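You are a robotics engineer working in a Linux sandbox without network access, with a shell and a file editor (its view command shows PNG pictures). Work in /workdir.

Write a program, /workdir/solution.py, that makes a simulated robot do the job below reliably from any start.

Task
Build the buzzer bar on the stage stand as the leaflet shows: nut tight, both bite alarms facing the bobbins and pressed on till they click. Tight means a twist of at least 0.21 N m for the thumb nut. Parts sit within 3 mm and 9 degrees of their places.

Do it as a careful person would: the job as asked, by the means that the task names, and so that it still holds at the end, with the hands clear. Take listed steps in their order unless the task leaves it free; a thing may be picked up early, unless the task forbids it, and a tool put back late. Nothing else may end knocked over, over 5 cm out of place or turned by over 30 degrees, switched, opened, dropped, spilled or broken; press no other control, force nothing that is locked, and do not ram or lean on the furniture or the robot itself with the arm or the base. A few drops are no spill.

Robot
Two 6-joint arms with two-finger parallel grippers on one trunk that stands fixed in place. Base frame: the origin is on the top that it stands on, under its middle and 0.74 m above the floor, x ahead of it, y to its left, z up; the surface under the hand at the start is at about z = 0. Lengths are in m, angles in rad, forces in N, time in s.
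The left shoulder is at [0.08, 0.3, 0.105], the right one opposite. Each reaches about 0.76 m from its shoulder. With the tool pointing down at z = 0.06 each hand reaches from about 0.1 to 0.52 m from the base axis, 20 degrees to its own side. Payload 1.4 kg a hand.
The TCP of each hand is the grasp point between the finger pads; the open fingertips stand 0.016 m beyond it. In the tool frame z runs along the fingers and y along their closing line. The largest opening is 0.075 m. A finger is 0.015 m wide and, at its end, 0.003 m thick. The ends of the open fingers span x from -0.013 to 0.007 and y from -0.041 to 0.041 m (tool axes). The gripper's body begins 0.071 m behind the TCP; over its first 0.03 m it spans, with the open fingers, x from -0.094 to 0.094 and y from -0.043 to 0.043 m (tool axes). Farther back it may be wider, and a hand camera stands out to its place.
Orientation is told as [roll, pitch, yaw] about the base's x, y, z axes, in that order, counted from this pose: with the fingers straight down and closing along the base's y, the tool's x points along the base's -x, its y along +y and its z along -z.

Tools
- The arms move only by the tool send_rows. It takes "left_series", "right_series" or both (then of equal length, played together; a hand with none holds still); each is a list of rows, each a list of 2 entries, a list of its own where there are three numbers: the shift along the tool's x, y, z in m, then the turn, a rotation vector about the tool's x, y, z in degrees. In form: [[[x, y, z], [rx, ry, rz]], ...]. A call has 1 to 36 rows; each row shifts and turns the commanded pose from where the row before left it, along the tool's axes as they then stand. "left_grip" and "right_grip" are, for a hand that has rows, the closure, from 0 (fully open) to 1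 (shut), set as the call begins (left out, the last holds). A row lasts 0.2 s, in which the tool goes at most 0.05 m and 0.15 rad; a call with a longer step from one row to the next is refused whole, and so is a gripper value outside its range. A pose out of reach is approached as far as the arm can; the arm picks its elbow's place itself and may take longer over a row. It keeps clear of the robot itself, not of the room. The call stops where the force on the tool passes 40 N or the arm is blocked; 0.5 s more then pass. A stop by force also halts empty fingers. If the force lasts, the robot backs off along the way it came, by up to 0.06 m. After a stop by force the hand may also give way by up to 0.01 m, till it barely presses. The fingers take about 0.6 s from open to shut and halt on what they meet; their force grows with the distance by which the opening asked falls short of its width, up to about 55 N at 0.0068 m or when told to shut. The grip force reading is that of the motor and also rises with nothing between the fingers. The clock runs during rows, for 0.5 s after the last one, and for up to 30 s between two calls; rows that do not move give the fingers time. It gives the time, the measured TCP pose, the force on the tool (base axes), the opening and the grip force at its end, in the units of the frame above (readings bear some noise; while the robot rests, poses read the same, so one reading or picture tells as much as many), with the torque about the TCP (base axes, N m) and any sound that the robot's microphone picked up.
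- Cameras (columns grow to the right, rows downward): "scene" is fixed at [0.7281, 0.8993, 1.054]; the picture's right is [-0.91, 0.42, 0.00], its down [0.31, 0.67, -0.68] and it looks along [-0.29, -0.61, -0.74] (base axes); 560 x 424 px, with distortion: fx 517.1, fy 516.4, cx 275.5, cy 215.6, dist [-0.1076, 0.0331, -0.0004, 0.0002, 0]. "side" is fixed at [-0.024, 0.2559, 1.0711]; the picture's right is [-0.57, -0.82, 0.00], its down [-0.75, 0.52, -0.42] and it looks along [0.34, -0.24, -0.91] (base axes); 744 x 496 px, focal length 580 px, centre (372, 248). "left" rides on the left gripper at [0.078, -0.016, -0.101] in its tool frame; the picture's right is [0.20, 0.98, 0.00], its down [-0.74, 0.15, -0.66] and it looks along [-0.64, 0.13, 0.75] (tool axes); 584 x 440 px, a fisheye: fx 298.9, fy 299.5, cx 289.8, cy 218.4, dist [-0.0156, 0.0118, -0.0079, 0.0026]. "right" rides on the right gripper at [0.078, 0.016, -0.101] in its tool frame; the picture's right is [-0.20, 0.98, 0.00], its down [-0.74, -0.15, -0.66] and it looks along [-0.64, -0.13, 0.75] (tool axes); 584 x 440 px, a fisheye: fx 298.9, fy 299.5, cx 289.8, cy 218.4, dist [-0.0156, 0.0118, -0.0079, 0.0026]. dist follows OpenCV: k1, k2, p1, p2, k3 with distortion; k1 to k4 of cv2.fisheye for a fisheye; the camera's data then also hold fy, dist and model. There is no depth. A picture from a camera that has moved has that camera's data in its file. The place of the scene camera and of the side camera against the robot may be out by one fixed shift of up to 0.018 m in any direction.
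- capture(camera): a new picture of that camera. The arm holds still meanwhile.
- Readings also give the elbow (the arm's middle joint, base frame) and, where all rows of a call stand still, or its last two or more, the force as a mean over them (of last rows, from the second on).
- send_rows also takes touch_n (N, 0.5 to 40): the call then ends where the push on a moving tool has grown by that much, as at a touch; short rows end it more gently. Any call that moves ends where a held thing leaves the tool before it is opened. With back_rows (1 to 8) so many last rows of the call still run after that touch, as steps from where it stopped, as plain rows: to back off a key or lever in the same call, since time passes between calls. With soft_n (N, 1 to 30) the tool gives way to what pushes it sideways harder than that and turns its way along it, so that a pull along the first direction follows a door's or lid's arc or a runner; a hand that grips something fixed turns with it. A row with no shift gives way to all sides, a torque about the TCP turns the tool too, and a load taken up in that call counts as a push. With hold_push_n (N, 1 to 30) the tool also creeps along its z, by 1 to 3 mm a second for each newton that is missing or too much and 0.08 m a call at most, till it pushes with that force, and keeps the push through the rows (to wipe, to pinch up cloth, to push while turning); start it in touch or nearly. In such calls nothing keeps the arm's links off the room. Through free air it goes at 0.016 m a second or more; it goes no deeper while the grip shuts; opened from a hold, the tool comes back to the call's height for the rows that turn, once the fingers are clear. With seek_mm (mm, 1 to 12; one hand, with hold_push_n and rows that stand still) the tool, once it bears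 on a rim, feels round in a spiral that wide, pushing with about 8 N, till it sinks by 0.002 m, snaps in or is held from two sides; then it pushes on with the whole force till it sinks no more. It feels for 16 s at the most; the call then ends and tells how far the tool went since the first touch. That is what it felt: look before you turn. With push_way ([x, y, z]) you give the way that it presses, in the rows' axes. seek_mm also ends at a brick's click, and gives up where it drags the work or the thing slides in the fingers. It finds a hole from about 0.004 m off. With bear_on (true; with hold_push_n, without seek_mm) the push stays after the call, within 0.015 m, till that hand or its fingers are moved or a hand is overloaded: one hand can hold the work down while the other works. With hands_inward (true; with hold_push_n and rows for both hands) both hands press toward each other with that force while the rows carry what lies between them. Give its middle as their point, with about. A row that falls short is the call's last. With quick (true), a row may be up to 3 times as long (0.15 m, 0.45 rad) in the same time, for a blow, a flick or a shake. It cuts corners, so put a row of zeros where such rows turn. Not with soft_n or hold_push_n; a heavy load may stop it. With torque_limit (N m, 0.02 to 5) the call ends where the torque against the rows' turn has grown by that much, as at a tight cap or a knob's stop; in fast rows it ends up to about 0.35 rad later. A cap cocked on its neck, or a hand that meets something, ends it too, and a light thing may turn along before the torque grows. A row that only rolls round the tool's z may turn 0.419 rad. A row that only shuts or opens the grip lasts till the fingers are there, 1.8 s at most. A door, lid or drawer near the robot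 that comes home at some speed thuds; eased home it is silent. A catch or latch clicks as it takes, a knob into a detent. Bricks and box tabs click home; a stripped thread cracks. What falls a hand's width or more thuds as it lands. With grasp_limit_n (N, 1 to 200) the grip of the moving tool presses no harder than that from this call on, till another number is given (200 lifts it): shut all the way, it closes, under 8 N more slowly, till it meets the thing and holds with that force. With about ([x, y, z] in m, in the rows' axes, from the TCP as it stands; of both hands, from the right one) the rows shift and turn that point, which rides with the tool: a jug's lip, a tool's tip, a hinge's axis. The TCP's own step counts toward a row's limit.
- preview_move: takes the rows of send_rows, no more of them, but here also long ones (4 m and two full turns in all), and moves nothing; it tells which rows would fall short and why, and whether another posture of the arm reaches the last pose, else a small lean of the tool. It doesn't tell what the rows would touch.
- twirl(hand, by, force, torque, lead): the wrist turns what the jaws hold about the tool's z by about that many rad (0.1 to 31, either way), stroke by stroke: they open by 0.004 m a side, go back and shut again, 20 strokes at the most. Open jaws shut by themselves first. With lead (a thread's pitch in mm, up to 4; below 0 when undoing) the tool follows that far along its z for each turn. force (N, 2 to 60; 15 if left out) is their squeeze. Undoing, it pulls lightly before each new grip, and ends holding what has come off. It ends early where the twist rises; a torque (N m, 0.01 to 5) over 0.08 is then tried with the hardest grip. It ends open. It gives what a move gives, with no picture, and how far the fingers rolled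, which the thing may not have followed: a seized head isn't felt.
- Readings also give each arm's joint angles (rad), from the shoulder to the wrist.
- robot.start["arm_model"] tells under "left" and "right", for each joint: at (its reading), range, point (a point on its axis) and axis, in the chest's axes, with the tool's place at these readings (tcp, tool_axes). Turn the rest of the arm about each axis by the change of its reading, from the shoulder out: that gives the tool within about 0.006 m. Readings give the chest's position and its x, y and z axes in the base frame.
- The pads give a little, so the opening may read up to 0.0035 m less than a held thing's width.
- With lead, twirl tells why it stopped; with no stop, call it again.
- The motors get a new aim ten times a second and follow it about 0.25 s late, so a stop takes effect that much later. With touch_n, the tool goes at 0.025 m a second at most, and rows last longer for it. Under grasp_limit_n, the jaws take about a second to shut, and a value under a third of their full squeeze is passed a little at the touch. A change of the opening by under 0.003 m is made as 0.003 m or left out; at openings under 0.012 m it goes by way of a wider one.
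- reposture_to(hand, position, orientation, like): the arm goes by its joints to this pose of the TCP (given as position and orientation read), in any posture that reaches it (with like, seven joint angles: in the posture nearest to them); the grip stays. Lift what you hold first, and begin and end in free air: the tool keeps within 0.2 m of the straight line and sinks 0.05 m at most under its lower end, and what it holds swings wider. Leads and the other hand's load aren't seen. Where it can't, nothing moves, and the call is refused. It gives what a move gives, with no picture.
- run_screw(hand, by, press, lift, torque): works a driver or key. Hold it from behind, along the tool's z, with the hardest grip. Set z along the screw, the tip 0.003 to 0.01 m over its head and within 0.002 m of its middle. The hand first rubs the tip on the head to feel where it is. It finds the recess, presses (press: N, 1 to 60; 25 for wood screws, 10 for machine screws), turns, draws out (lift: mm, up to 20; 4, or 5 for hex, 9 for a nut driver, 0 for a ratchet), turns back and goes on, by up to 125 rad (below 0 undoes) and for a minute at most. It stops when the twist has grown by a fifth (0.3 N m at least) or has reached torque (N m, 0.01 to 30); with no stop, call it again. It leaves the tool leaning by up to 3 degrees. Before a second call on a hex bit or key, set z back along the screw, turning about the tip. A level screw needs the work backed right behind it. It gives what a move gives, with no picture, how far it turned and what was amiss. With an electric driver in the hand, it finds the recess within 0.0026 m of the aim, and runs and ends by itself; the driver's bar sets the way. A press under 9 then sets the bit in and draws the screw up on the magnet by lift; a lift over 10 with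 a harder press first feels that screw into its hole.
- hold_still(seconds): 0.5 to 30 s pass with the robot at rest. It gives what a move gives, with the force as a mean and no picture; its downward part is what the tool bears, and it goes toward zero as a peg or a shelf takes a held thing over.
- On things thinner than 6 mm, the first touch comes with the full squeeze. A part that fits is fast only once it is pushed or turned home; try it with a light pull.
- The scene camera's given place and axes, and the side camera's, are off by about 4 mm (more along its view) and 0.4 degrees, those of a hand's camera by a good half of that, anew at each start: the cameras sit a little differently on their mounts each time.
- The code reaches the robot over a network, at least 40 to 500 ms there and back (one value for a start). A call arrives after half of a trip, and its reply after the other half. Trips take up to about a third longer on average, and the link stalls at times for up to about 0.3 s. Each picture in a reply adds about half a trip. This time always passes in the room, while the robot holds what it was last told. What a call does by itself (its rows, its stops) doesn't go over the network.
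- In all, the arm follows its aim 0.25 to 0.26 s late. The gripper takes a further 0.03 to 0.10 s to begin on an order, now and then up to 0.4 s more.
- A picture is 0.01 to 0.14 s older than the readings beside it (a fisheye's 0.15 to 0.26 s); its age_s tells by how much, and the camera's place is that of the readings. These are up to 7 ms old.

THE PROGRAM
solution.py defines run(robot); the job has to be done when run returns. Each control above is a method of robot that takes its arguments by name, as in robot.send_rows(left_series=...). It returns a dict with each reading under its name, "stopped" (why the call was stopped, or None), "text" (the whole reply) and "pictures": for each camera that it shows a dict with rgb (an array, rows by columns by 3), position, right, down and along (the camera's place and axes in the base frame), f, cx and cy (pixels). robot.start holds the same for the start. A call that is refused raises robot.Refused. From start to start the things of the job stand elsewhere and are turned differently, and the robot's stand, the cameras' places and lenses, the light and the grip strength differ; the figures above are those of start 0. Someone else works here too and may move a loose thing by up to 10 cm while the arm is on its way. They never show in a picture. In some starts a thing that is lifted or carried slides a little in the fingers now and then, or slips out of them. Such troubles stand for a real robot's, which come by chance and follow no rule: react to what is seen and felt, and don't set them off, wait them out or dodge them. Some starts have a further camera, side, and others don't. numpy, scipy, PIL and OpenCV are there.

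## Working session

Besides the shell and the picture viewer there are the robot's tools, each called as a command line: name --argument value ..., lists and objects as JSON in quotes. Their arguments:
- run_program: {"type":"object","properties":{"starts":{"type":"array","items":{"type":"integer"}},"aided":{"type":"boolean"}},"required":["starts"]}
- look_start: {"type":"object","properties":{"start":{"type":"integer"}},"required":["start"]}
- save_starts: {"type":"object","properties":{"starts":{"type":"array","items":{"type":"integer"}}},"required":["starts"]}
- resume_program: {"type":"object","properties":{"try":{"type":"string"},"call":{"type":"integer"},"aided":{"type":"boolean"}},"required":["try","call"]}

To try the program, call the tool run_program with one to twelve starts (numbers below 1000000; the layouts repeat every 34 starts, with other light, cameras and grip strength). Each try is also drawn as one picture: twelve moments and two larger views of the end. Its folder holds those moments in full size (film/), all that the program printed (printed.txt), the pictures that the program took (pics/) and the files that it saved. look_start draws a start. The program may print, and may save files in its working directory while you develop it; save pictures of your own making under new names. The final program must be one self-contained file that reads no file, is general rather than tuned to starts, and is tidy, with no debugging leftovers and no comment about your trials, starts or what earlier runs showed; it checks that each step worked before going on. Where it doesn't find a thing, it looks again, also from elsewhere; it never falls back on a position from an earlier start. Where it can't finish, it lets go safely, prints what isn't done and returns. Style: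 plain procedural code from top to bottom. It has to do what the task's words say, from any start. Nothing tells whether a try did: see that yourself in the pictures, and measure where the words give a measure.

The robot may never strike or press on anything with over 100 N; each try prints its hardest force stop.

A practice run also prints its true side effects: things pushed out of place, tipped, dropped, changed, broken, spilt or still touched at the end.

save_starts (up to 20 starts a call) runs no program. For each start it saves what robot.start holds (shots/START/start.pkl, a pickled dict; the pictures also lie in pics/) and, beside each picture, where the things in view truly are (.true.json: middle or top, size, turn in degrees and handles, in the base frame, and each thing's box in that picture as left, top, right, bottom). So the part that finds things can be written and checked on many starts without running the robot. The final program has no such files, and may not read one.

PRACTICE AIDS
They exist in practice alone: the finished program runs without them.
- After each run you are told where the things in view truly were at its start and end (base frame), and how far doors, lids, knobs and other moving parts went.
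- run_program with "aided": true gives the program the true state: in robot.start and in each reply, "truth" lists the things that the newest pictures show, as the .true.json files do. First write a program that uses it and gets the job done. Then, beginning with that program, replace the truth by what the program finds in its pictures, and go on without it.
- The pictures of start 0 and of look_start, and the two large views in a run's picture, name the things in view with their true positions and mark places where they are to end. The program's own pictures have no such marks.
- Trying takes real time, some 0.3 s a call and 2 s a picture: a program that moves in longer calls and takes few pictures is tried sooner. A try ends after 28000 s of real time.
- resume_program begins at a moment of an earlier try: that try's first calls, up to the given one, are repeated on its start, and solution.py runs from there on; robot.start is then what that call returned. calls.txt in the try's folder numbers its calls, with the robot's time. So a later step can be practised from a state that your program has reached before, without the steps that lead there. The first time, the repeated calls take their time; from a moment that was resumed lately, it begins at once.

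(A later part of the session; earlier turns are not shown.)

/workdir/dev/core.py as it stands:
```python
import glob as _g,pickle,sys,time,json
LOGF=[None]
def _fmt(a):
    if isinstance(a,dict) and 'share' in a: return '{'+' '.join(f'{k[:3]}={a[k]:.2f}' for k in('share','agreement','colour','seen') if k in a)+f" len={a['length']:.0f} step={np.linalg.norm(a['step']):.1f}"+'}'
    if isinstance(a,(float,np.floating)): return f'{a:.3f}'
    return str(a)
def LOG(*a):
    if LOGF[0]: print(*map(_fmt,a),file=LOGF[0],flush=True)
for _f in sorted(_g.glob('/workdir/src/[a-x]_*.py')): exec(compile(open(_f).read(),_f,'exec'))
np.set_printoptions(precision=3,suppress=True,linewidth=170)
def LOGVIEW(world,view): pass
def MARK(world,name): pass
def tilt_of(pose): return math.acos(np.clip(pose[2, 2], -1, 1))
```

```bash
cd /workdir && cat src/l_work.py | sed -n 1,270p
```

```text
# ---------------------------------------------------------------- picking up and putting down

SQUEEZE = 35


def face_right(world, thing):
    """Takes an alarm as turned about, if that is what its front has shown."""
    if thing["facing"] < -0.3:
        LOG("FLIP", thing["name"], thing["facing"])
        reframe(world, thing, rot_z(math.pi))
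        thing["facing"] *= -1


def aim_error(arm, tool):
    step = to_step(inv(tool_of(arm)) @ tool)
    return np.linalg.norm(step[:3]) + 0.03 * np.linalg.norm(step[3:])


def attach(world, arm, thing, grip):
    """Notes that a thing is in a hand, where the closing fingers have centred it and, as far as they can, squared it."""
    tool = tool_of(arm)
    follows = adjoint(inv(tool)) @ (twist_of(world, thing) - arm_twist(world, arm, tool_of))
    off = to_step(inv(tool) @ thing["pose"] @ grip["pose"]) * [1, 0, 1, 0, 1, 0]
    spread = np.r_[np.array([0.8, 0.4, 0.6]) * MM, np.array([1.0, 1.5, 1.5]) * DEG] + grip["askew"] * np.array([0.005] * 3 + [0.6, 0.2, 0.6])
    put(world, thing, from_step(off) @ inv(grip["pose"]), spread, shift(0, 0, 0.008), follows, arm["hand"])
    arm.update(load=thing, grip=grip, held=arm["opening"], studied=False)


def lose(world, arm):
    """Notes that the thing in a hand has left it for somewhere below."""
    thing = arm["load"]
    pose = pose_of(world, thing)
    put(world, thing, level(*pose[:2, 3], 0, yaw_of(pose)), np.r_[[0.005] * 2, 0.0002, 0.005, 0.005, 0.2], shift(*pose[:2, 3]))
    thing.update(sure=False, sights=0, fallen=True)
    arm["load"] = None
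    LOG("LOST", thing["name"])


def holding(world, arm):
    if arm["load"] and arm["opening"] < 0.6 * arm["held"]:
        lose(world, arm)
    return arm["load"] is not None


def look_at_load(world, arm):
    """Looks how a thing sits in the hand, where it may have slid. Tells whether it is still there."""
    if holding(world, arm):
        look(world, arm)
    return arm["load"] is not None


def pick_up(world, thing, hold):
    """Takes a thing from the table, checking its place on the way. Tells whether it is lifted in the hand."""
    arm, grip = hold["arm"], hold["grip"]
    reframe(world, thing, inv(thing["pose"]) @ hold["pose"])
    planned = thing["pose"] @ grip["pose"]
    LOG("PICK", thing["name"], arm["hand"], hold["cost"], hold["opening"], grip["askew"], to_step(grip["pose"]), planned[:3, 3])
    if not go(world, arm, joints_to(arm, backed(planned, STAND_OFF))[0], min(hold["opening"], OPEN)):
        return False
    for distance in (0.016, 0.006):
        look(world, arm)
        tool = thing["pose"] @ grip["pose"]
        change = to_step(inv(planned) @ tool)
        if not just_seen(world, thing):
            thing.update(sights=min(thing["sights"], 1))
        if not just_seen(world, thing) or np.linalg.norm(change[:3]) > 0.008 or np.linalg.norm(change[3:]) > 0.2:
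            LOG("pick: not there", change)
            return False
        if not glide(world, arm, backed(tool, distance), 1.0, 0.008):
            return False
    for trim in (0.8, 0.6, 0.6):
        if trim == 0.8 or aim_error(arm, tool) > 0.0012:
            glide(world, arm, tool, trim)
    LOG("at grip", to_step(inv(tool) @ tool_of(arm)) * 1000, world["reply"][arm["hand"] + "_ft_force"])
    if aim_error(arm, tool) < 0.004:
        send(world, arm, [], 0.0, grasp_limit_n=SQUEEZE)
        LOG("closed", arm["opening"] * 1000, grip["width"] * 1000, world["reply"][arm["hand"] + "_finger_force"])
        if -0.0045 - 0.02 * grip["askew"] < arm["opening"] - grip["width"] < 0.004 + 0.02 * grip["askew"] and arm["opening"] > 0.001:
            attach(world, arm, thing, grip)
            look(world, arm)
            glide(world, arm, lifted(tool, LIFT))
            return holding(world, arm)
    let_go(world, arm, hold["opening"])
    loosen(world, thing, *play_of(thing, 3))
    return False


def let_go(world, arm, opening):
    """Opens a hand and draws it back."""
    tool = tool_of(arm)
    send(world, arm, [], min(opening, OPEN))
    arm["load"] = None
    return glide(world, arm, backed(tool, STAND_OFF), pace=0.008, rest=2)


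def anywhere(world, arm):
    """A way to leave the thing in a hand on the table, as near as can be; if the fingers are in the way, from just above it."""
    thing = arm["load"]
    places = np.vstack([free_places(world, thing, rest) for rest in rests_for(world, thing)])
    now = pose_of(world, thing)
    turn = np.array([np.linalg.norm(to_step(inv(now) @ place)[3:]) for place in places])
    for height, most in ((0.0, 0.6), (0.003, 1.0), (0.008, 2.0), (0.02, np.inf)):
        for k in np.argsort(np.linalg.norm(places[:, :2, 3] - now[:2, 3], axis=1) + 0.1 * turn)[:150]:
            hold = holds(world, thing, lifted(places[k], height), LIFT)[0]
            if hold["cost"] < most:
                return hold
    return None


def put_down(world, arm, places=()):
    """Sets the thing in a hand on the table, at one of some poses if it can. Tells whether the hand is empty."""
    thing = arm["load"]
    for attempt, place in enumerate([*places, None, None, None, None]):
        hold = None if place is None else holds(world, thing, place, LIFT)[0]
        hold = hold if hold and hold["cost"] < np.inf else anywhere(world, arm)
        LOG("PUT", thing["name"], hold and hold["pose"][:3, 3])
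        arrived = hold is not None and go(world, arm, joints_to(arm, lifted(hold["pose"], LIFT) @ inv(thing["pose"]))[0])
        if not (look_at_load(world, arm) if attempt < 3 else holding(world, arm)):
            return True
        tool = hold["pose"] @ inv(thing["pose"]) if arrived else None
        if arrived and aim_error(arm, lifted(tool, LIFT)) < 0.025 and glide(world, arm, lifted(tool, 0.006), 1.0):
            glide(world, arm, lifted(tool, -0.0015), 0.8, 0.003)
            if holding(world, arm):
                release(world, arm, hold)
            return True
        if not holding(world, arm):
            return True
    return False


def release(world, arm, hold):
    """Lets go of a thing that is on the table, and looks how it has come to rest."""
    thing = arm["load"]
    pose = pose_of(world, thing)
    rest, twin = rest_of(thing, hold["pose"])
    flat = pose @ inv(hold["pose"]) @ twin @ inv(thing["rests"][rest])
    LOG("down", to_step(inv(hold["pose"]) @ pose) * 1000, world["reply"][arm["hand"] + "_ft_force"])
    thing["fallen"] = rest >= thing["usual"]
    lay(world, thing, rest, [*flat[:2, 3], yaw_of(flat)], twist_of(world, thing), pose[:3, 3] + UP, 0.002)
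    let_go(world, arm, hold["opening"])
    look(world, arm)
    thing["sights"] = thing["sights"] if just_seen(world, thing) else 0


# ---------------------------------------------------------------- fitting a part on its post

def seat_of(world, step):
    return step["on"]["pose"] @ shift(*step["at"])


def off_seat(world, step, thing):
    """The shift and turn from a part's seat to the part."""
    return to_step(inv(seat_of(world, step)) @ pose_of(world, thing))


def tool_over(world, step, thing, height, wiggle=np.zeros(6)):
    return seat_of(world, step) @ shift(0, 0, height) @ from_step(wiggle) @ inv(thing["pose"])


def line_up(world, arm, step, watched):
    """Brings the hole of the part in a hand just over the end of its post, with the other hand's camera if that watches.
    Gives up if the part is not seen to sit in the fingers about as thought."""
    thing, top, since = arm["load"], step["top"], world["looks"]
    for height in (0.005, 0.002):
        if watched:
            loosen(world, thing, *play_of(thing, 0.7))
            arm["studied"] = False
        if not look_at_load(world, arm):
            return False
        if watched:
            look(world, partner(world, arm))
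        tool = tool_over(world, step, thing, top + height)
        if thing["last"] <= since or thing["facing"] < -0.3 or aim_error(arm, tool) > 0.03:
            LOG("ASKEW", thing["last"] > since, thing["facing"], aim_error(arm, tool))
            return False
        if not glide(world, arm, tool, 1.0, rest=2):
            return False
        LOG("lined", off_seat(world, step, thing) * 1000)
    for _ in range(5):
        if np.hypot(*off_seat(world, step, thing)[:2]) < 0.0007:
            break
        glide(world, arm, tool_over(world, step, thing, top + 0.002), 0.6)
        LOG("lined", off_seat(world, step, thing) * 1000)
    return holding(world, arm)


def lower(world, arm, step, heights, most):
    """Lowers a part through heights over its seat till it lags by the most allowed. Tells how high it got."""
    thing = arm["load"]
    for height in heights:
        moved_on = glide(world, arm, tool_over(world, step, thing, height), pace=0.0025, rest=0)
        if not holding(world, arm):
            return np.inf
        off = off_seat(world, step, thing)
        LOG("lower", height * 1000, off * 1000, world["reply"][arm["hand"] + "_ft_force"])
        if not moved_on or off[2] - height > most:
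            break
    return off[2]


def slide_on(world, arm, step, reach):
    """Slides the part in a hand down its post, and wiggles it so far where it sticks. Tells whether it gets to its stop."""
    thing, height = arm["load"], step["top"] + 0.002
    for _ in range(4):
        height = lower(world, arm, step, np.r_[np.arange(height - 0.005, step["stop"], -0.004), step["stop"] - 0.002], 0.003)
        if height < step["stop"] + 0.003 or height == np.inf:
            break
        for a in np.arange(1, 9) * math.pi / 4:
            wiggle = np.r_[math.cos(a) * reach, math.sin(a) * reach, 0, 0, 0, math.sin(2 * a) * 0.05]
            glide(world, arm, tool_over(world, step, thing, height - 0.003, wiggle), rest=0)
            LOG("wiggle", off_seat(world, step, thing) * 1000, world["reply"][arm["hand"] + "_ft_force"])
            if not holding(world, arm):
                return False
            if off_seat(world, step, thing)[2] < height - 0.002:
                break
        else:
            return False
        height = off_seat(world, step, thing)[2]
    return height < step["stop"] + 0.003


def sits(world, arm, step, watched):
    """Looks whether the part in a hand has gone down its post, and has not just tipped or slid in the fingers."""
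    thing = arm["load"]
    loosen(world, thing, *play_of(thing, 0.7))
    arm["studied"] = False
    for onlooker in [arm, partner(world, arm)][:1 + watched]:
        look(world, onlooker)
        off = off_seat(world, step, thing)
        LOG("SITS", thing["name"], just_seen(world, thing), off[:3] * 1000, off[3:] / DEG)
        if just_seen(world, thing) and np.hypot(*off[:2]) < 0.003 and off[2] < step["stop"] + 0.004 and np.hypot(*off[3:5]) < 0.2:
            return True
    return False


def note_seated(world, step, lean, height=0.0):
    """Notes that a part is on its seat, or so high above it, where it may lean by some degrees."""
    pose = seat_of(world, step) @ shift(0, 0, height)
    spread = np.r_[np.array([0.3, 0.3, 0.5 + 0.2 * lean]) * MM, np.array([lean, lean, 2.0]) * DEG]
    put(world, step["part"], pose, spread, pose, twist_of(world, step["on"]))
    step["part"].update(seat=step, last=0, fallen=False)


def confirm(world, step, since=0):
    """Looks till a part has been seen on its seat since a given look. Tells whether it has."""
    thing = step["part"]
    for _ in range(3):
        if thing["last"] <= since:
            middle = carry(thing["pose"], [thing["shape"]["centre"]])
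            arm = go_look(world, list(world["arms"].values()), middle, lambda sharp: sharp ** 2, (0.18, 0.26))
            if arm:
                look(world, arm)
    off = off_seat(world, step, thing)
    LOG("SEATED", thing["name"], thing["last"] > since, off[:3] * 1000, off[3:] / DEG)
    return thing["last"] > since and np.linalg.norm(off[:3] - UP * step["stop"] / 2) < 0.004 + step["stop"] / 2


def fit_on(world, arm, step):
    """Puts the part in a hand on its post and lets go. Tells whether it got there; if not, the hand may still hold it."""
    thing = arm["load"]
    for reach in (0.002, 0.003, 0.004):
        face_right(world, thing)
        hold = holds(world, thing, seat_of(world, step), step["top"] + HOVER)[0]
        LOG("FIT", thing["name"], hold["cost"])
        if hold["cost"] == np.inf:
            return False
        reframe(world, thing, inv(hold["pose"]) @ seat_of(world, step))
        for part in world["things"]:
```

```bash
cd /workdir && cat src/l_work.py | sed -n 270,510p; cat src/m_run.py
```

```text
        for part in world["things"]:
            if part["seat"]:
                loosen(world, part, *play_of(part, 0.5))
        above, home = tool_over(world, step, thing, step["top"] + HOVER), tool_over(world, step, thing, 0)
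        if not go(world, arm, joints_to(arm, above)[0]) or not holding(world, arm):
            return False
        watched = watch(world, arm, [above, home, backed(home, STAND_OFF)])
        if line_up(world, arm, step, watched):
            MARK(world, "lined")
            above, world["clicked"] = lifted(tool_of(arm), HOVER), False
            down = slide_on(world, arm, step, reach) and (world["clicked"] or sits(world, arm, step, watched))
            if down and ("alarm" not in thing["name"] or press_home(world, arm, step)):
                note_seated(world, step, 0.7 if step["stop"] > 0.002 else 3.5, step["stop"] * (thing["name"] == "nut"))
                let_go(world, arm, hold["opening"])
                look(world, partner(world, arm) if watched else arm)
                return True
        if holding(world, arm):
            glide(world, arm, above, rest=2)
        if not holding(world, arm):
            return False
        loosen(world, thing, *play_of(thing, 1))
        arm["studied"] = False
        look(world, arm)
    return False


def press_home(world, arm, step):
    """Presses the alarm in a hand down its post, harder and harder till it clicks. Tells whether it did."""
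    thing = arm["load"]
    send(world, arm, [], 0.0, grasp_limit_n=200)
    for depth in np.arange(0.002, 0.036, 0.003):
        if world["clicked"] or not holding(world, arm) or world["reply"][arm["hand"] + "_ft_force"][2] > 34:
            break
        if not glide(world, arm, tool_over(world, step, thing, -depth), rest=2):
            break
        LOG("press", depth, off_seat(world, step, thing) * 1000, world["reply"][arm["hand"] + "_ft_force"])
    if holding(world, arm):
        glide(world, arm, tool_over(world, step, thing, off_seat(world, step, thing)[2] - 0.001))
    return world["clicked"] and holding(world, arm)


# ---------------------------------------------------------------- tightening the nut

NUT_OPENING = 0.046
FIRM = 0.38


def nut_stroke(world, step):
    """The arm, and its tool poses told from the nut's seat, for the longest clockwise stroke with little lean."""
    offers, yaws = [], np.arange(44, -44, -1) * 0.14
    for arm in world["arms"].values():
        scene = scene_for(world, arm, [step["part"]], other_arm=False)
        for grip in GRIPS["nut"]:
            tools = seat_of(world, step) @ shift(0, 0, 0.003) @ rot_z(yaws) @ grip["pose"]
            q, margin = joints_to(arm, tools)
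            free = np.flatnonzero((margin > 0.1) & (room(arm, q, scene, NUT_OPENING) > 0.001))
            for run in np.split(free, np.flatnonzero(np.diff(free) > 1) + 1):
                run = run[np.cumsum(joints_to(arm, lifted(tools[run], 0.025))[1] > 0.05) > 0][:23]
                offers.append((len(run) - 40 * grip["effort"], arm, inv(seat_of(world, step)) @ tools[run]))
    return max(offers, key=lambda offer: offer[0])[1:]


def sweep(world, arm, tools, **more):
    return send(world, arm, tool_at(arm["hand"], joints_to(arm, tools)[0]), **more)


def wring(world, arm, step, start):
    """Turns the nut on by small steps till it resists firmly. Tells the greatest twist that was read."""
    most = 0.0
    for angle in np.arange(1, 11) * 0.03:
        sweep(world, arm, (seat_of(world, step) @ rot_z(-angle) @ start)[None], rest=3)
        lever = tool_of(arm)[:3, 3] - seat_of(world, step)[:3, 3]
        twist = world["reply"][arm["hand"] + "_ft_torque"][2] + np.cross(lever, world["reply"][arm["hand"] + "_ft_force"])[2]
        most = max(most, twist)
        LOG("wring", angle, yaw_of(tool_of(arm) @ inv(seat_of(world, step) @ start)), twist, arm["opening"], world["reply"][arm["hand"] + "_finger_force"])
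        if most > FIRM + 0.12:
            break
    return most


def tighten(world, step):
    """Turns the nut down stroke by stroke. Tells whether it ends on the bar with a firm twist."""
    nut, (arm, tools) = step["part"], nut_stroke(world, step)
    LOG("STROKE", arm["hand"], len(tools), tilt_of(tools[0] @ DOWN) / DEG)
    make_way(world, arm, seat_of(world, step) @ tools[::5])
    if not go(world, arm, joints_to(arm, lifted(seat_of(world, step) @ tools[0], 0.025))[0], NUT_OPENING):
        return False
    look(world, arm)
    glide(world, arm, seat_of(world, step) @ tools[0])
    snug = tight = False
    for stroke in range(40):
        send(world, arm, [], 0.0, grasp_limit_n=200)
        if snug:
            MARK(world, "snug")
            snug = tight = wring(world, arm, step, tools[0]) > FIRM
        else:
            snug = not sweep(world, arm, seat_of(world, step) @ tools[1:], torque_limit=0.25)
        here = np.argmin([aim_error(arm, tool) for tool in seat_of(world, step) @ tools])
        LOG("turned", stroke, here, world["reply"][arm["hand"] + "_ft_force"], world["reply"][arm["hand"] + "_ft_torque"])
        send(world, arm, [arm["aim"]] * 3 + list(tool_at(arm["hand"], joints_to(arm, seat_of(world, step) @ tools[here::-1])[0])), NUT_OPENING)
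        loosen(world, nut, np.array([0, 0, 0.0007, 0, 0, 0]), nut["pose"])
        nut["pose"] = nut["pose"] @ shift(0, 0, -0.00125 * 0.14 * here / (2 * math.pi))
        if snug or stroke % 5 == 4:
            note_seated(world, named(world, "bar")[0]["seat"], 0.7 if tight else 3.5)
            look(world, arm)
            LOG("NUT", off_seat(world, step, nut) * 1000)
        if tight:
            break
    glide(world, arm, lifted(seat_of(world, step) @ tools[0], 0.025))
    return tight and off_seat(world, step, nut)[2] < 0.002


# ---------------------------------------------------------------- the job

def loose_parts(world):
    return [thing for thing in world["things"] if thing["name"] in GRIPS and not thing["seat"] and not thing["holder"]]


def carry_out(world, thing, plan, step):
    """Does one planned move, and remembers where it fails. Tells whether it seated the part."""
    take, leave, seating = plan
    arm, tools = take["arm"], [hold["pose"] @ hold["grip"]["pose"] for hold in (take, leave)]
    make_way(world, arm, tools)
    taken = pick_up(world, thing, take)
    if taken and seating and fit_on(world, arm, step):
        return True
    stuck = not taken or aim_error(arm, lifted(tools[0], LIFT)) < 0.015
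    if thing["sure"] and (seating or not taken):
        thing["failures"].append((arm["hand"], tools[0 if stuck else 1]))
    if holding(world, arm):
        put_down(world, arm, [leave["pose"]] * (not seating) + [take["pose"]] * bool(stuck))
    return False


def move_aside(world, thing, steps):
    step = next(step for step in steps if step["part"] is thing)
    for _ in range(3):
        if thing["holder"] or not survey(world, [thing], 20):
            return False
        face_right(world, thing)
        plan = plan_for(world, thing, step["nominal"], step["top"] + HOVER, aside=True)
        if plan is None:
            return False
        carry_out(world, thing, plan, step)
        if np.linalg.norm(thing["pose"][:2, 3] - plan[1]["pose"][:2, 3]) < 0.02:
            return True
    return False


def unblock(world, thing, step, steps):
    """Moves aside the loose part that is most in the way of taking a thing or of seating it."""
    stuck = np.isinf(costs_of(holds(world, thing, thing["pose"], LIFT)).min())
    pose, rise = (thing["pose"], LIFT) if stuck else (step["nominal"], step["top"] + HOVER)
    offers = []
    for other in loose_parts(world):
        if other is not thing and other["pose"] is not None and np.linalg.norm(other["pose"][:2, 3] - pose[:2, 3]) < 0.22:
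            apart = np.linalg.norm(other["pose"][:2, 3] - pose[:2, 3])
            without = dict(world, things=[t for t in world["things"] if t is not other])
            offers.append((min(costs_of(holds(without, thing, pose, rise, not stuck)).min(), 5) + apart, other))
    return any(move_aside(world, other, steps) for _, other in sorted(offers, key=lambda offer: offer[0])[:2])


def assign_parts(world):
    """The leaflet's steps with the parts that they take, of a pair each to the nearer side."""
    stand, leaflet = named(world, "stand")[0], named(world, "leaflet")[0]
    if (inv(stand["pose"]) @ leaflet["pose"])[1, 3] < 0:
        reframe(world, stand, rot_z(math.pi))
    steps = []
    for name, on, at, top, stop in STEPS:
        free = [thing for thing in named(world, name) if not any(thing is step["part"] for step in steps)]
        part = min(free, key=lambda thing: 0 if thing["pose"] is None else (inv(stand["pose"]) @ thing["pose"])[0, 3])
        at = np.array(at) * MM
        steps.append(dict(part=part, on=stand if on is None else steps[on]["part"], at=at, top=top * MM,
                          stop=stop * MM, nominal=(stand["pose"] if on is None else steps[on]["nominal"]) @ shift(*at)))
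    return steps


def clear_site(world, steps):
    """Moves aside the parts that the growing set would hem in, or that would be in the way of its building."""
    for number, step in enumerate(steps[1:], 1):
        thing = step["part"]
        built = [(earlier["part"]["shape"], earlier["nominal"], 0.0) for earlier in steps[:number]]
        if thing["sure"] and np.linalg.norm(thing["pose"][:2, 3] - steps[0]["nominal"][:2, 3]) < 0.25:
            now, later = (costs_of(holds(world, thing, thing["pose"], LIFT, more=more)).min() for more in ((), built))
            in_way = gaps(thing["shape"], np.array([lifted(thing["pose"], up) for up in (0, 0.03, 0.06, 0.09)]), hulls(built)).min() < 0.012
            LOG("site", thing["name"], now, later, in_way)
            if (in_way or later > min(now + 0.7, 3)) and not move_aside(world, thing, steps):
                unblock(world, thing, step, steps)
                move_aside(world, thing, steps)


def fell_on_post(world, step):
    """Whether a part that slipped out right over its post is seen to have slid down it."""
    thing = step["part"]
    if thing["sure"] or "alarm" in thing["name"] or np.hypot(*off_seat(world, step, thing)[:2]) > 0.006:
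        return False
    note_seated(world, step, 3.5, step["stop"] * (thing["name"] == "nut"))
    return True


def do_step(world, step, steps):
    """Finds a step's part and fits it, with as many moves as it takes. Tells whether it is seen to be in its place."""
    thing = step["part"]
    for _ in range(14):
        if not all([put_down(world, arm) for arm in world["arms"].values() if holding(world, arm)]):
            return False
        survey(world, [part for part in loose_parts(world) if not part["sure"]], 4)
        if overdue(world) or not survey(world, [thing], 26):
            return False
        face_right(world, thing)
        plan = plan_for(world, thing, seat_of(world, step), step["top"] + HOVER)
        if plan is None:
            LOG("no plan", thing["name"])
            thing["sights"] = 0
            unblock(world, thing, step, steps)
        elif carry_out(world, thing, plan, step) or fell_on_post(world, step):
            for earlier in steps if "alarm" in thing["name"] else ():
                if earlier["part"]["seat"] and earlier is not step and (earlier["at"][:2] == step["at"][:2]).all():
                    note_seated(world, earlier, 0.7)
            if confirm(world, step):
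                return thing["name"] != "nut" or tighten(world, step) or tighten(world, step)
            thing.update(seat=None, sure=False, sights=0, fallen=True)
    return False


def get_ready(world):
    for arm in world["arms"].values():
        rise(world, arm)
    for _ in range(2):
        forget(world)
        for arm in world["arms"].values():
            look(world, arm)
    survey(world, world["things"], 12)
    ready = survey(world, [thing for thing in world["things"] if thing["name"] != "peg block"], 36)
    for thing in named(world, "leaflet") + named(world, "stand"):
        thing["sights"] += 4
    return ready


def build(world):
    """Does the leaflet's steps in their order, and checks the whole set at the end. Tells what is left undone."""
    if not get_ready(world):
        return ["the whole set; not found: " + ", ".join(t["name"] for t in world["things"] if not t["sure"])]
    steps = assign_parts(world)
    clear_site(world, steps)
    for number, step in enumerate(steps):
        if not do_step(world, step, steps):
            return [later["part"]["name"] for later in steps[number:]]
    undone, since = [], world["looks"]
    for step in steps:
        thing = step["part"]
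        if not confirm(world, step, since):
            if "bobbin" in thing["name"]:
                thing.update(seat=None, sure=False, sights=0, fallen=True)
            if thing["seat"] or not do_step(world, step, steps):
                undone.append(thing["name"] + " (not seen in its place)")
    return undone


def stand_down(world):
    """Puts down whatever is still held and takes both hands clear."""
    for arm in world["arms"].values():
        if holding(world, arm):
            put_down(world, arm)
    for arm in world["arms"].values():
        go(world, arm, parked(arm))


def run(robot):
    world = new_world(robot)
    try:
        undone = build(world)
    except robot.Refused as refusal:
        undone = [f"the rest of the set, since a move was refused: {refusal}"]
    stand_down(world)
    print("Not done: " + "; ".join(undone) if undone else "The buzzer bar is built.")
```

```bash
cd /workdir && cat dev/dry.py; cat dev/plan1.py
```

```text
# offline smoke test of the motion logic with the kinematic robot and a true world
from plan1 import *
import core
def nolook(world,arm):
    world['looks']+=1
    for t in world['things']:
        if t['sure']: t['last']=world['looks']; t['sights']=5
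core.look=nolook
class F2(Fake):
    def send_rows(s,**k):
        r=super().send_rows(**k)
        for h in HANDS:
            r[h+'_ft_torque']=np.array([0,0,0.6]); r[h+'_finger_force']=0
            if s.open[h]<0.001: r[h+'_grip_width']=s.width
        r['heard']='snap'
        if 'torque_limit' in k: r['stopped']='torque'
        return r
pk=core.pick_up
def pick(world,thing,hold):
    world['robot'].width=hold['grip']['width']; return pk(world,thing,hold)
core.pick_up=pick
tg=core.tighten
def tight(world,step):
    world['robot'].width=0.03; tg(world,step); step['part']['pose']=seat_of(world,step); return True
core.tighten=tight
def dump(world,tag,more=None): pickle.dump((dict(world,robot=None,things=[{k:v for k,v in t.items() if not isinstance(k,tuple)} for t in world['things']]) if 0 else world,more),open(f'/tmp/{tag}{world["n"]}.pkl','wb'))
rt=core.route
def rt2(world,arm,goal,scene,opening):
    r=rt(world,arm,goal,scene,opening)
    if r is None:
        world.setdefault('stuck',[]).append(0); len(world['stuck'])==1 and dump(world,'route',(arm['hand'],goal,opening))
        LOG('noroute',arm['q'],goal,room(arm,np.array([arm['q'],goal]),scene,opening,load_of(arm)),partner(world,arm)['q'])
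    return r
core.route=rt2
def dry(s):
    world=true_world(s)
    if not world: return f'{s} no pegs'
    if any(not t['sure'] for t in world['things']): 
        for t in world['things']:
            if not t['sure']: t['skip']=True
    world['robot']=F2(s); world['n']=s; t0=time.time(); LOGF[0]=open(f'/tmp/dry{s}.txt','w')
    for t in world['things']: t['sights']=5
    for arm in world['arms'].values(): rise(world,arm)
    steps=assign_parts(world); clear_site(world,steps); bad=[]
    for k,st in enumerate(steps):
        if st['part'].get('skip'): st['part'].update(sure=True); note_seated(world,st,0.1); continue
        if not do_step(world,st,steps): bad.append(k); dump(world,'fail',(steps,k)); break
    L=open(f'/tmp/dry{s}.txt').read(); W=[float(l.split()[1]) for l in L.split('\n') if l.startswith('watch')]
    return f"{s} {time.time()-t0:.0f}s rows {world['robot'].rows} picks {L.count('PICK')} noroute {L.count('t None')} noplan {L.count('no plan')} failed {bad} watch {np.round(W,2)}"
if __name__=='__main__':
    from multiprocessing import Pool
    for r in Pool(int(__import__("os").environ.get("NP",2))).imap(dry,map(int,sys.argv[1:])): print(r,flush=True)
from fake import *
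def true_world(s):
    world=new_world(Fake(s)); T=layout(s); L=[P for n,P in T if n=='leaflet'][0]
    for n,P in T:
        t=[t for t in named(world,n) if t['pose'] is None]
        if t: put(world,t[0],P,np.zeros(6),P)
    pegs=[P for n,P in T if n=='peg block']
    if len(pegs)<2: return None
    yaw=round(yaw_of(L)/(np.pi/4))*np.pi/4
    S=level(*(pegs[0][:2,3]+pegs[1][:2,3])/2,0,yaw)@shift(0,-0.02,0); put(world,named(world,'stand')[0],S,np.zeros(6),S)
    for t in world['things']:
        if t['pose'] is None: put(world,t,shift(3,3,0),np.zeros(6),np.eye(4)); t['sure']=False
    return world
def describe(world,t,m):
    if not m: return 'NONE r=%.2f'%min(np.linalg.norm(t['pose'][:2,3]-arm_base(h)[:2]) for h in HANDS)
    g=m[0]['grip']['pose']; p=np.degrees(np.arctan2(g[2,0],-g[2,2]))
    return f"{m[0]['arm']['hand'][0]}{p:.0f}:{m[0]['cost']+m[1]['cost']:.1f}"+('' if m[2] else '>')
if __name__=='__main__':
  for s in map(int,sys.argv[1:]):
    world=true_world(s)
    if not world: print(s,'no pegs'); continue
    done=[]; line=[]; t0=time.time(); goals=[]
    for name,on,at,top in STEPS:
        goal=(named(world,'stand')[0]['pose'] if on is None else goals[on])@shift(*np.array(at)*MM)
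        ts=[t for t in named(world,name) if not any(t is d for d in done)]; t=min(ts,key=lambda t:np.linalg.norm(t['pose'][:3,3]-goal[:3,3]))
        ghost=[(d['shape'],g,0.) for d,g in zip(done,goals)]
        if ghost and t['sure'] and costs_of(holds(world,t,t['pose'],LIFT,more=ghost)).min()>1.2:
            m=plan_for(world,t,goal,top*MM+HOVER,True); line.append('ASIDE '+name+describe(world,t,m))
            if m: t['pose']=m[1]['pose']
        done.append(t); goals.append(goal)
    for (name,on,at,top),t,goal in zip(STEPS,done,goals):
        txt=name[:5].strip()+'='
        for k in range(4 if t['sure'] else 0):
            m=plan_for(world,t,goal,top*MM+HOVER); txt+=describe(world,t,m)
            if not m or m[2]: break
            t['pose']=m[1]['pose']
        t['pose']=goal
        if 'NONE' in txt or txt.count('>')>1+('alarm' in name) or (m and m[1]['cost']>1): line.append(txt)
        line[:0]=[]; world['n']=world.get('n',0)+k+1
    print(s,f'{time.time()-t0:.0f}s',world['n'],*line,flush=True)
```

```bash
cd /workdir/dev && timeout 500 python3 dry.py 1 2 5 7 2>&1 | tail -20; cat sv.py; cat lg.sh; cat devtail.txt
```

```text
1 90s rows 1348 picks 12 noroute 0 noplan 0 failed [] watch [0.6  0.24 0.3  0.3  0.17 0.11 0.32 0.3  0.15 0.17]
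2 82s rows 1703 picks 16 noroute 1 noplan 0 failed [] watch [0.37 0.41 0.37 0.36 0.24 0.3  0.5  0.63 0.2  0.05]
5 88s rows 1896 picks 17 noroute 0 noplan 0 failed [] watch [0.38 0.2  0.33 0.36 0.15 0.2  0.21 0.25 0.16 0.11]
7 80s rows 1456 picks 14 noroute 0 noplan 0 failed [] watch [0.2  0.42 0.42 0.32 0.33 0.29 0.63 0.48 0.28 0.12]
# what each run's own log says, in a line
import sys,glob,re
for f in sorted(sum((glob.glob(f'/workdir/runs/{r}*/log.txt') for r in sys.argv[1:]),[])):
    L=open(f).read(); c=L.count
    print(f.split('/')[3],'picks',c('\nPICK'),'puts',c('\nPUT'),'fits',c('\nFIT'),'lined',c('MARK lined'),'notthere',c('not there'),'lost',re.findall('LOST (.*)',L),'noplan',c('no plan'),'noroute',c('t None\n'),'halts',[h[:40] for h in re.findall(r'HALT (?:stopped in row \d+ \(\w+ hand\): )?(.*)',L) if 'torque' not in h and 'held thing' not in h],'wiggles',c('wiggle'),'looks',c('\nlook'),'ready',re.findall(r'MARK step bar \d+ (\S+)',L),'twist',max(map(float,re.findall(r'wring \S+ \S+ (\S+)',L)),default=0),'snaps',c('snap'))
#!/bin/bash
# short log of a run
grep -v '^   seen\|^   vague\|^look\|^found\|^lined\|^lower\|^wring\|^turned\|TRUTH\|^   shifted\|^at grip\|^site\|^   ON\|^wiggle\|taken\|^closed\|^down\|^press\|^go\|^watch' /workdir/runs/$1/log.txt | sed 's/^\(PICK [a-z ]* [0-9.]*\) .*\(\[[^[]*\]\)$/\1 \2/' | uniq -c | sed 's/^ *1 //' | cut -c1-${2:-90}


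# ---- development logging
import faulthandler, os, pickle, time
np.set_printoptions(precision=3, suppress=True, linewidth=170)
LOGF = [None]
def tilt_of(pose): return math.acos(np.clip(pose[2, 2], -1, 1))
def _fmt(a):
    if isinstance(a,dict) and 'share' in a: return '{'+' '.join(f'{k[:3]}={a[k]:.2f}' for k in('share','agreement','colour','seen') if k in a)+f" len={a['length']:.0f} step={np.linalg.norm(a['step']):.1f}"+'}'
    return f'{a:.3f}' if isinstance(a,(float,np.floating)) else str(a)
def LOG(*a): print(*map(_fmt,a),file=LOGF[0],flush=True)
class Counted:
    def __init__(s,robot,n=0): s.r=robot; s.n=n; s.start=robot.start; s.Refused=robot.Refused; s.truth=None
    def __getattr__(s,k):
        f=getattr(s.r,k)
        def g(**a):
            s.n+=1; r=f(**a); s.truth=r.get('truth') or s.truth
            if r.get('heard'): LOG('HEARD',s.n,r['heard'])
            return r
        return g
def LOGVIEW(world,view):
    arm=view['arm']; os.makedirs('views',exist_ok=True); R=world['robot']
    S=[(t['name'],pose_of(world,t),t['sure'],t['last']==world['looks']) for t in world['things'] if t['pose'] is not None]
    pic=dict(view['picture']); pic['rgb']=cv2.imencode('.png',pic['rgb'])[1]
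    pickle.dump(dict(pic=pic,C=camera_of(arm),things=S,truth=R.truth,n=R.n,t=world['reply'].get('t'),hand=arm['hand'],tool=tool_of(arm),opening=arm['opening']),open(f"views/{world['looks']:03d}.pkl",'wb'))
def MARK(world,name):
    R=world['robot']; os.makedirs('marks',exist_ok=True); LOG('MARK',name,R.n,world['reply'].get('t'),'look',world['looks'])
    strip=lambda t:{k:t.pop(k) for k in list(t) if k in('shape','rests') or isinstance(k,tuple)}
    kept=[strip(t) for t in world['things']+[world['probe']]]
    pickle.dump(dict(world,robot=None,reply={k:v for k,v in world['reply'].items() if k!='pictures'}),open(f'marks/{R.n}.pkl','wb'))
    for t,k in zip(world['things']+[world['probe']],kept): t.update(k)
_do_step,_run=do_step,run
def do_step(world,step,steps):
    world['steps']=steps; MARK(world,'step '+step['part']['name']); done=_do_step(world,step,steps)
    if not done: MARK(world,'FAILED')
    return done
def run(robot):
    faulthandler.dump_traceback_later(4200,exit=True); LOGF[0]=open('log.txt','w'); _run(Counted(robot)); LOG('END cpu',time.process_time())
```

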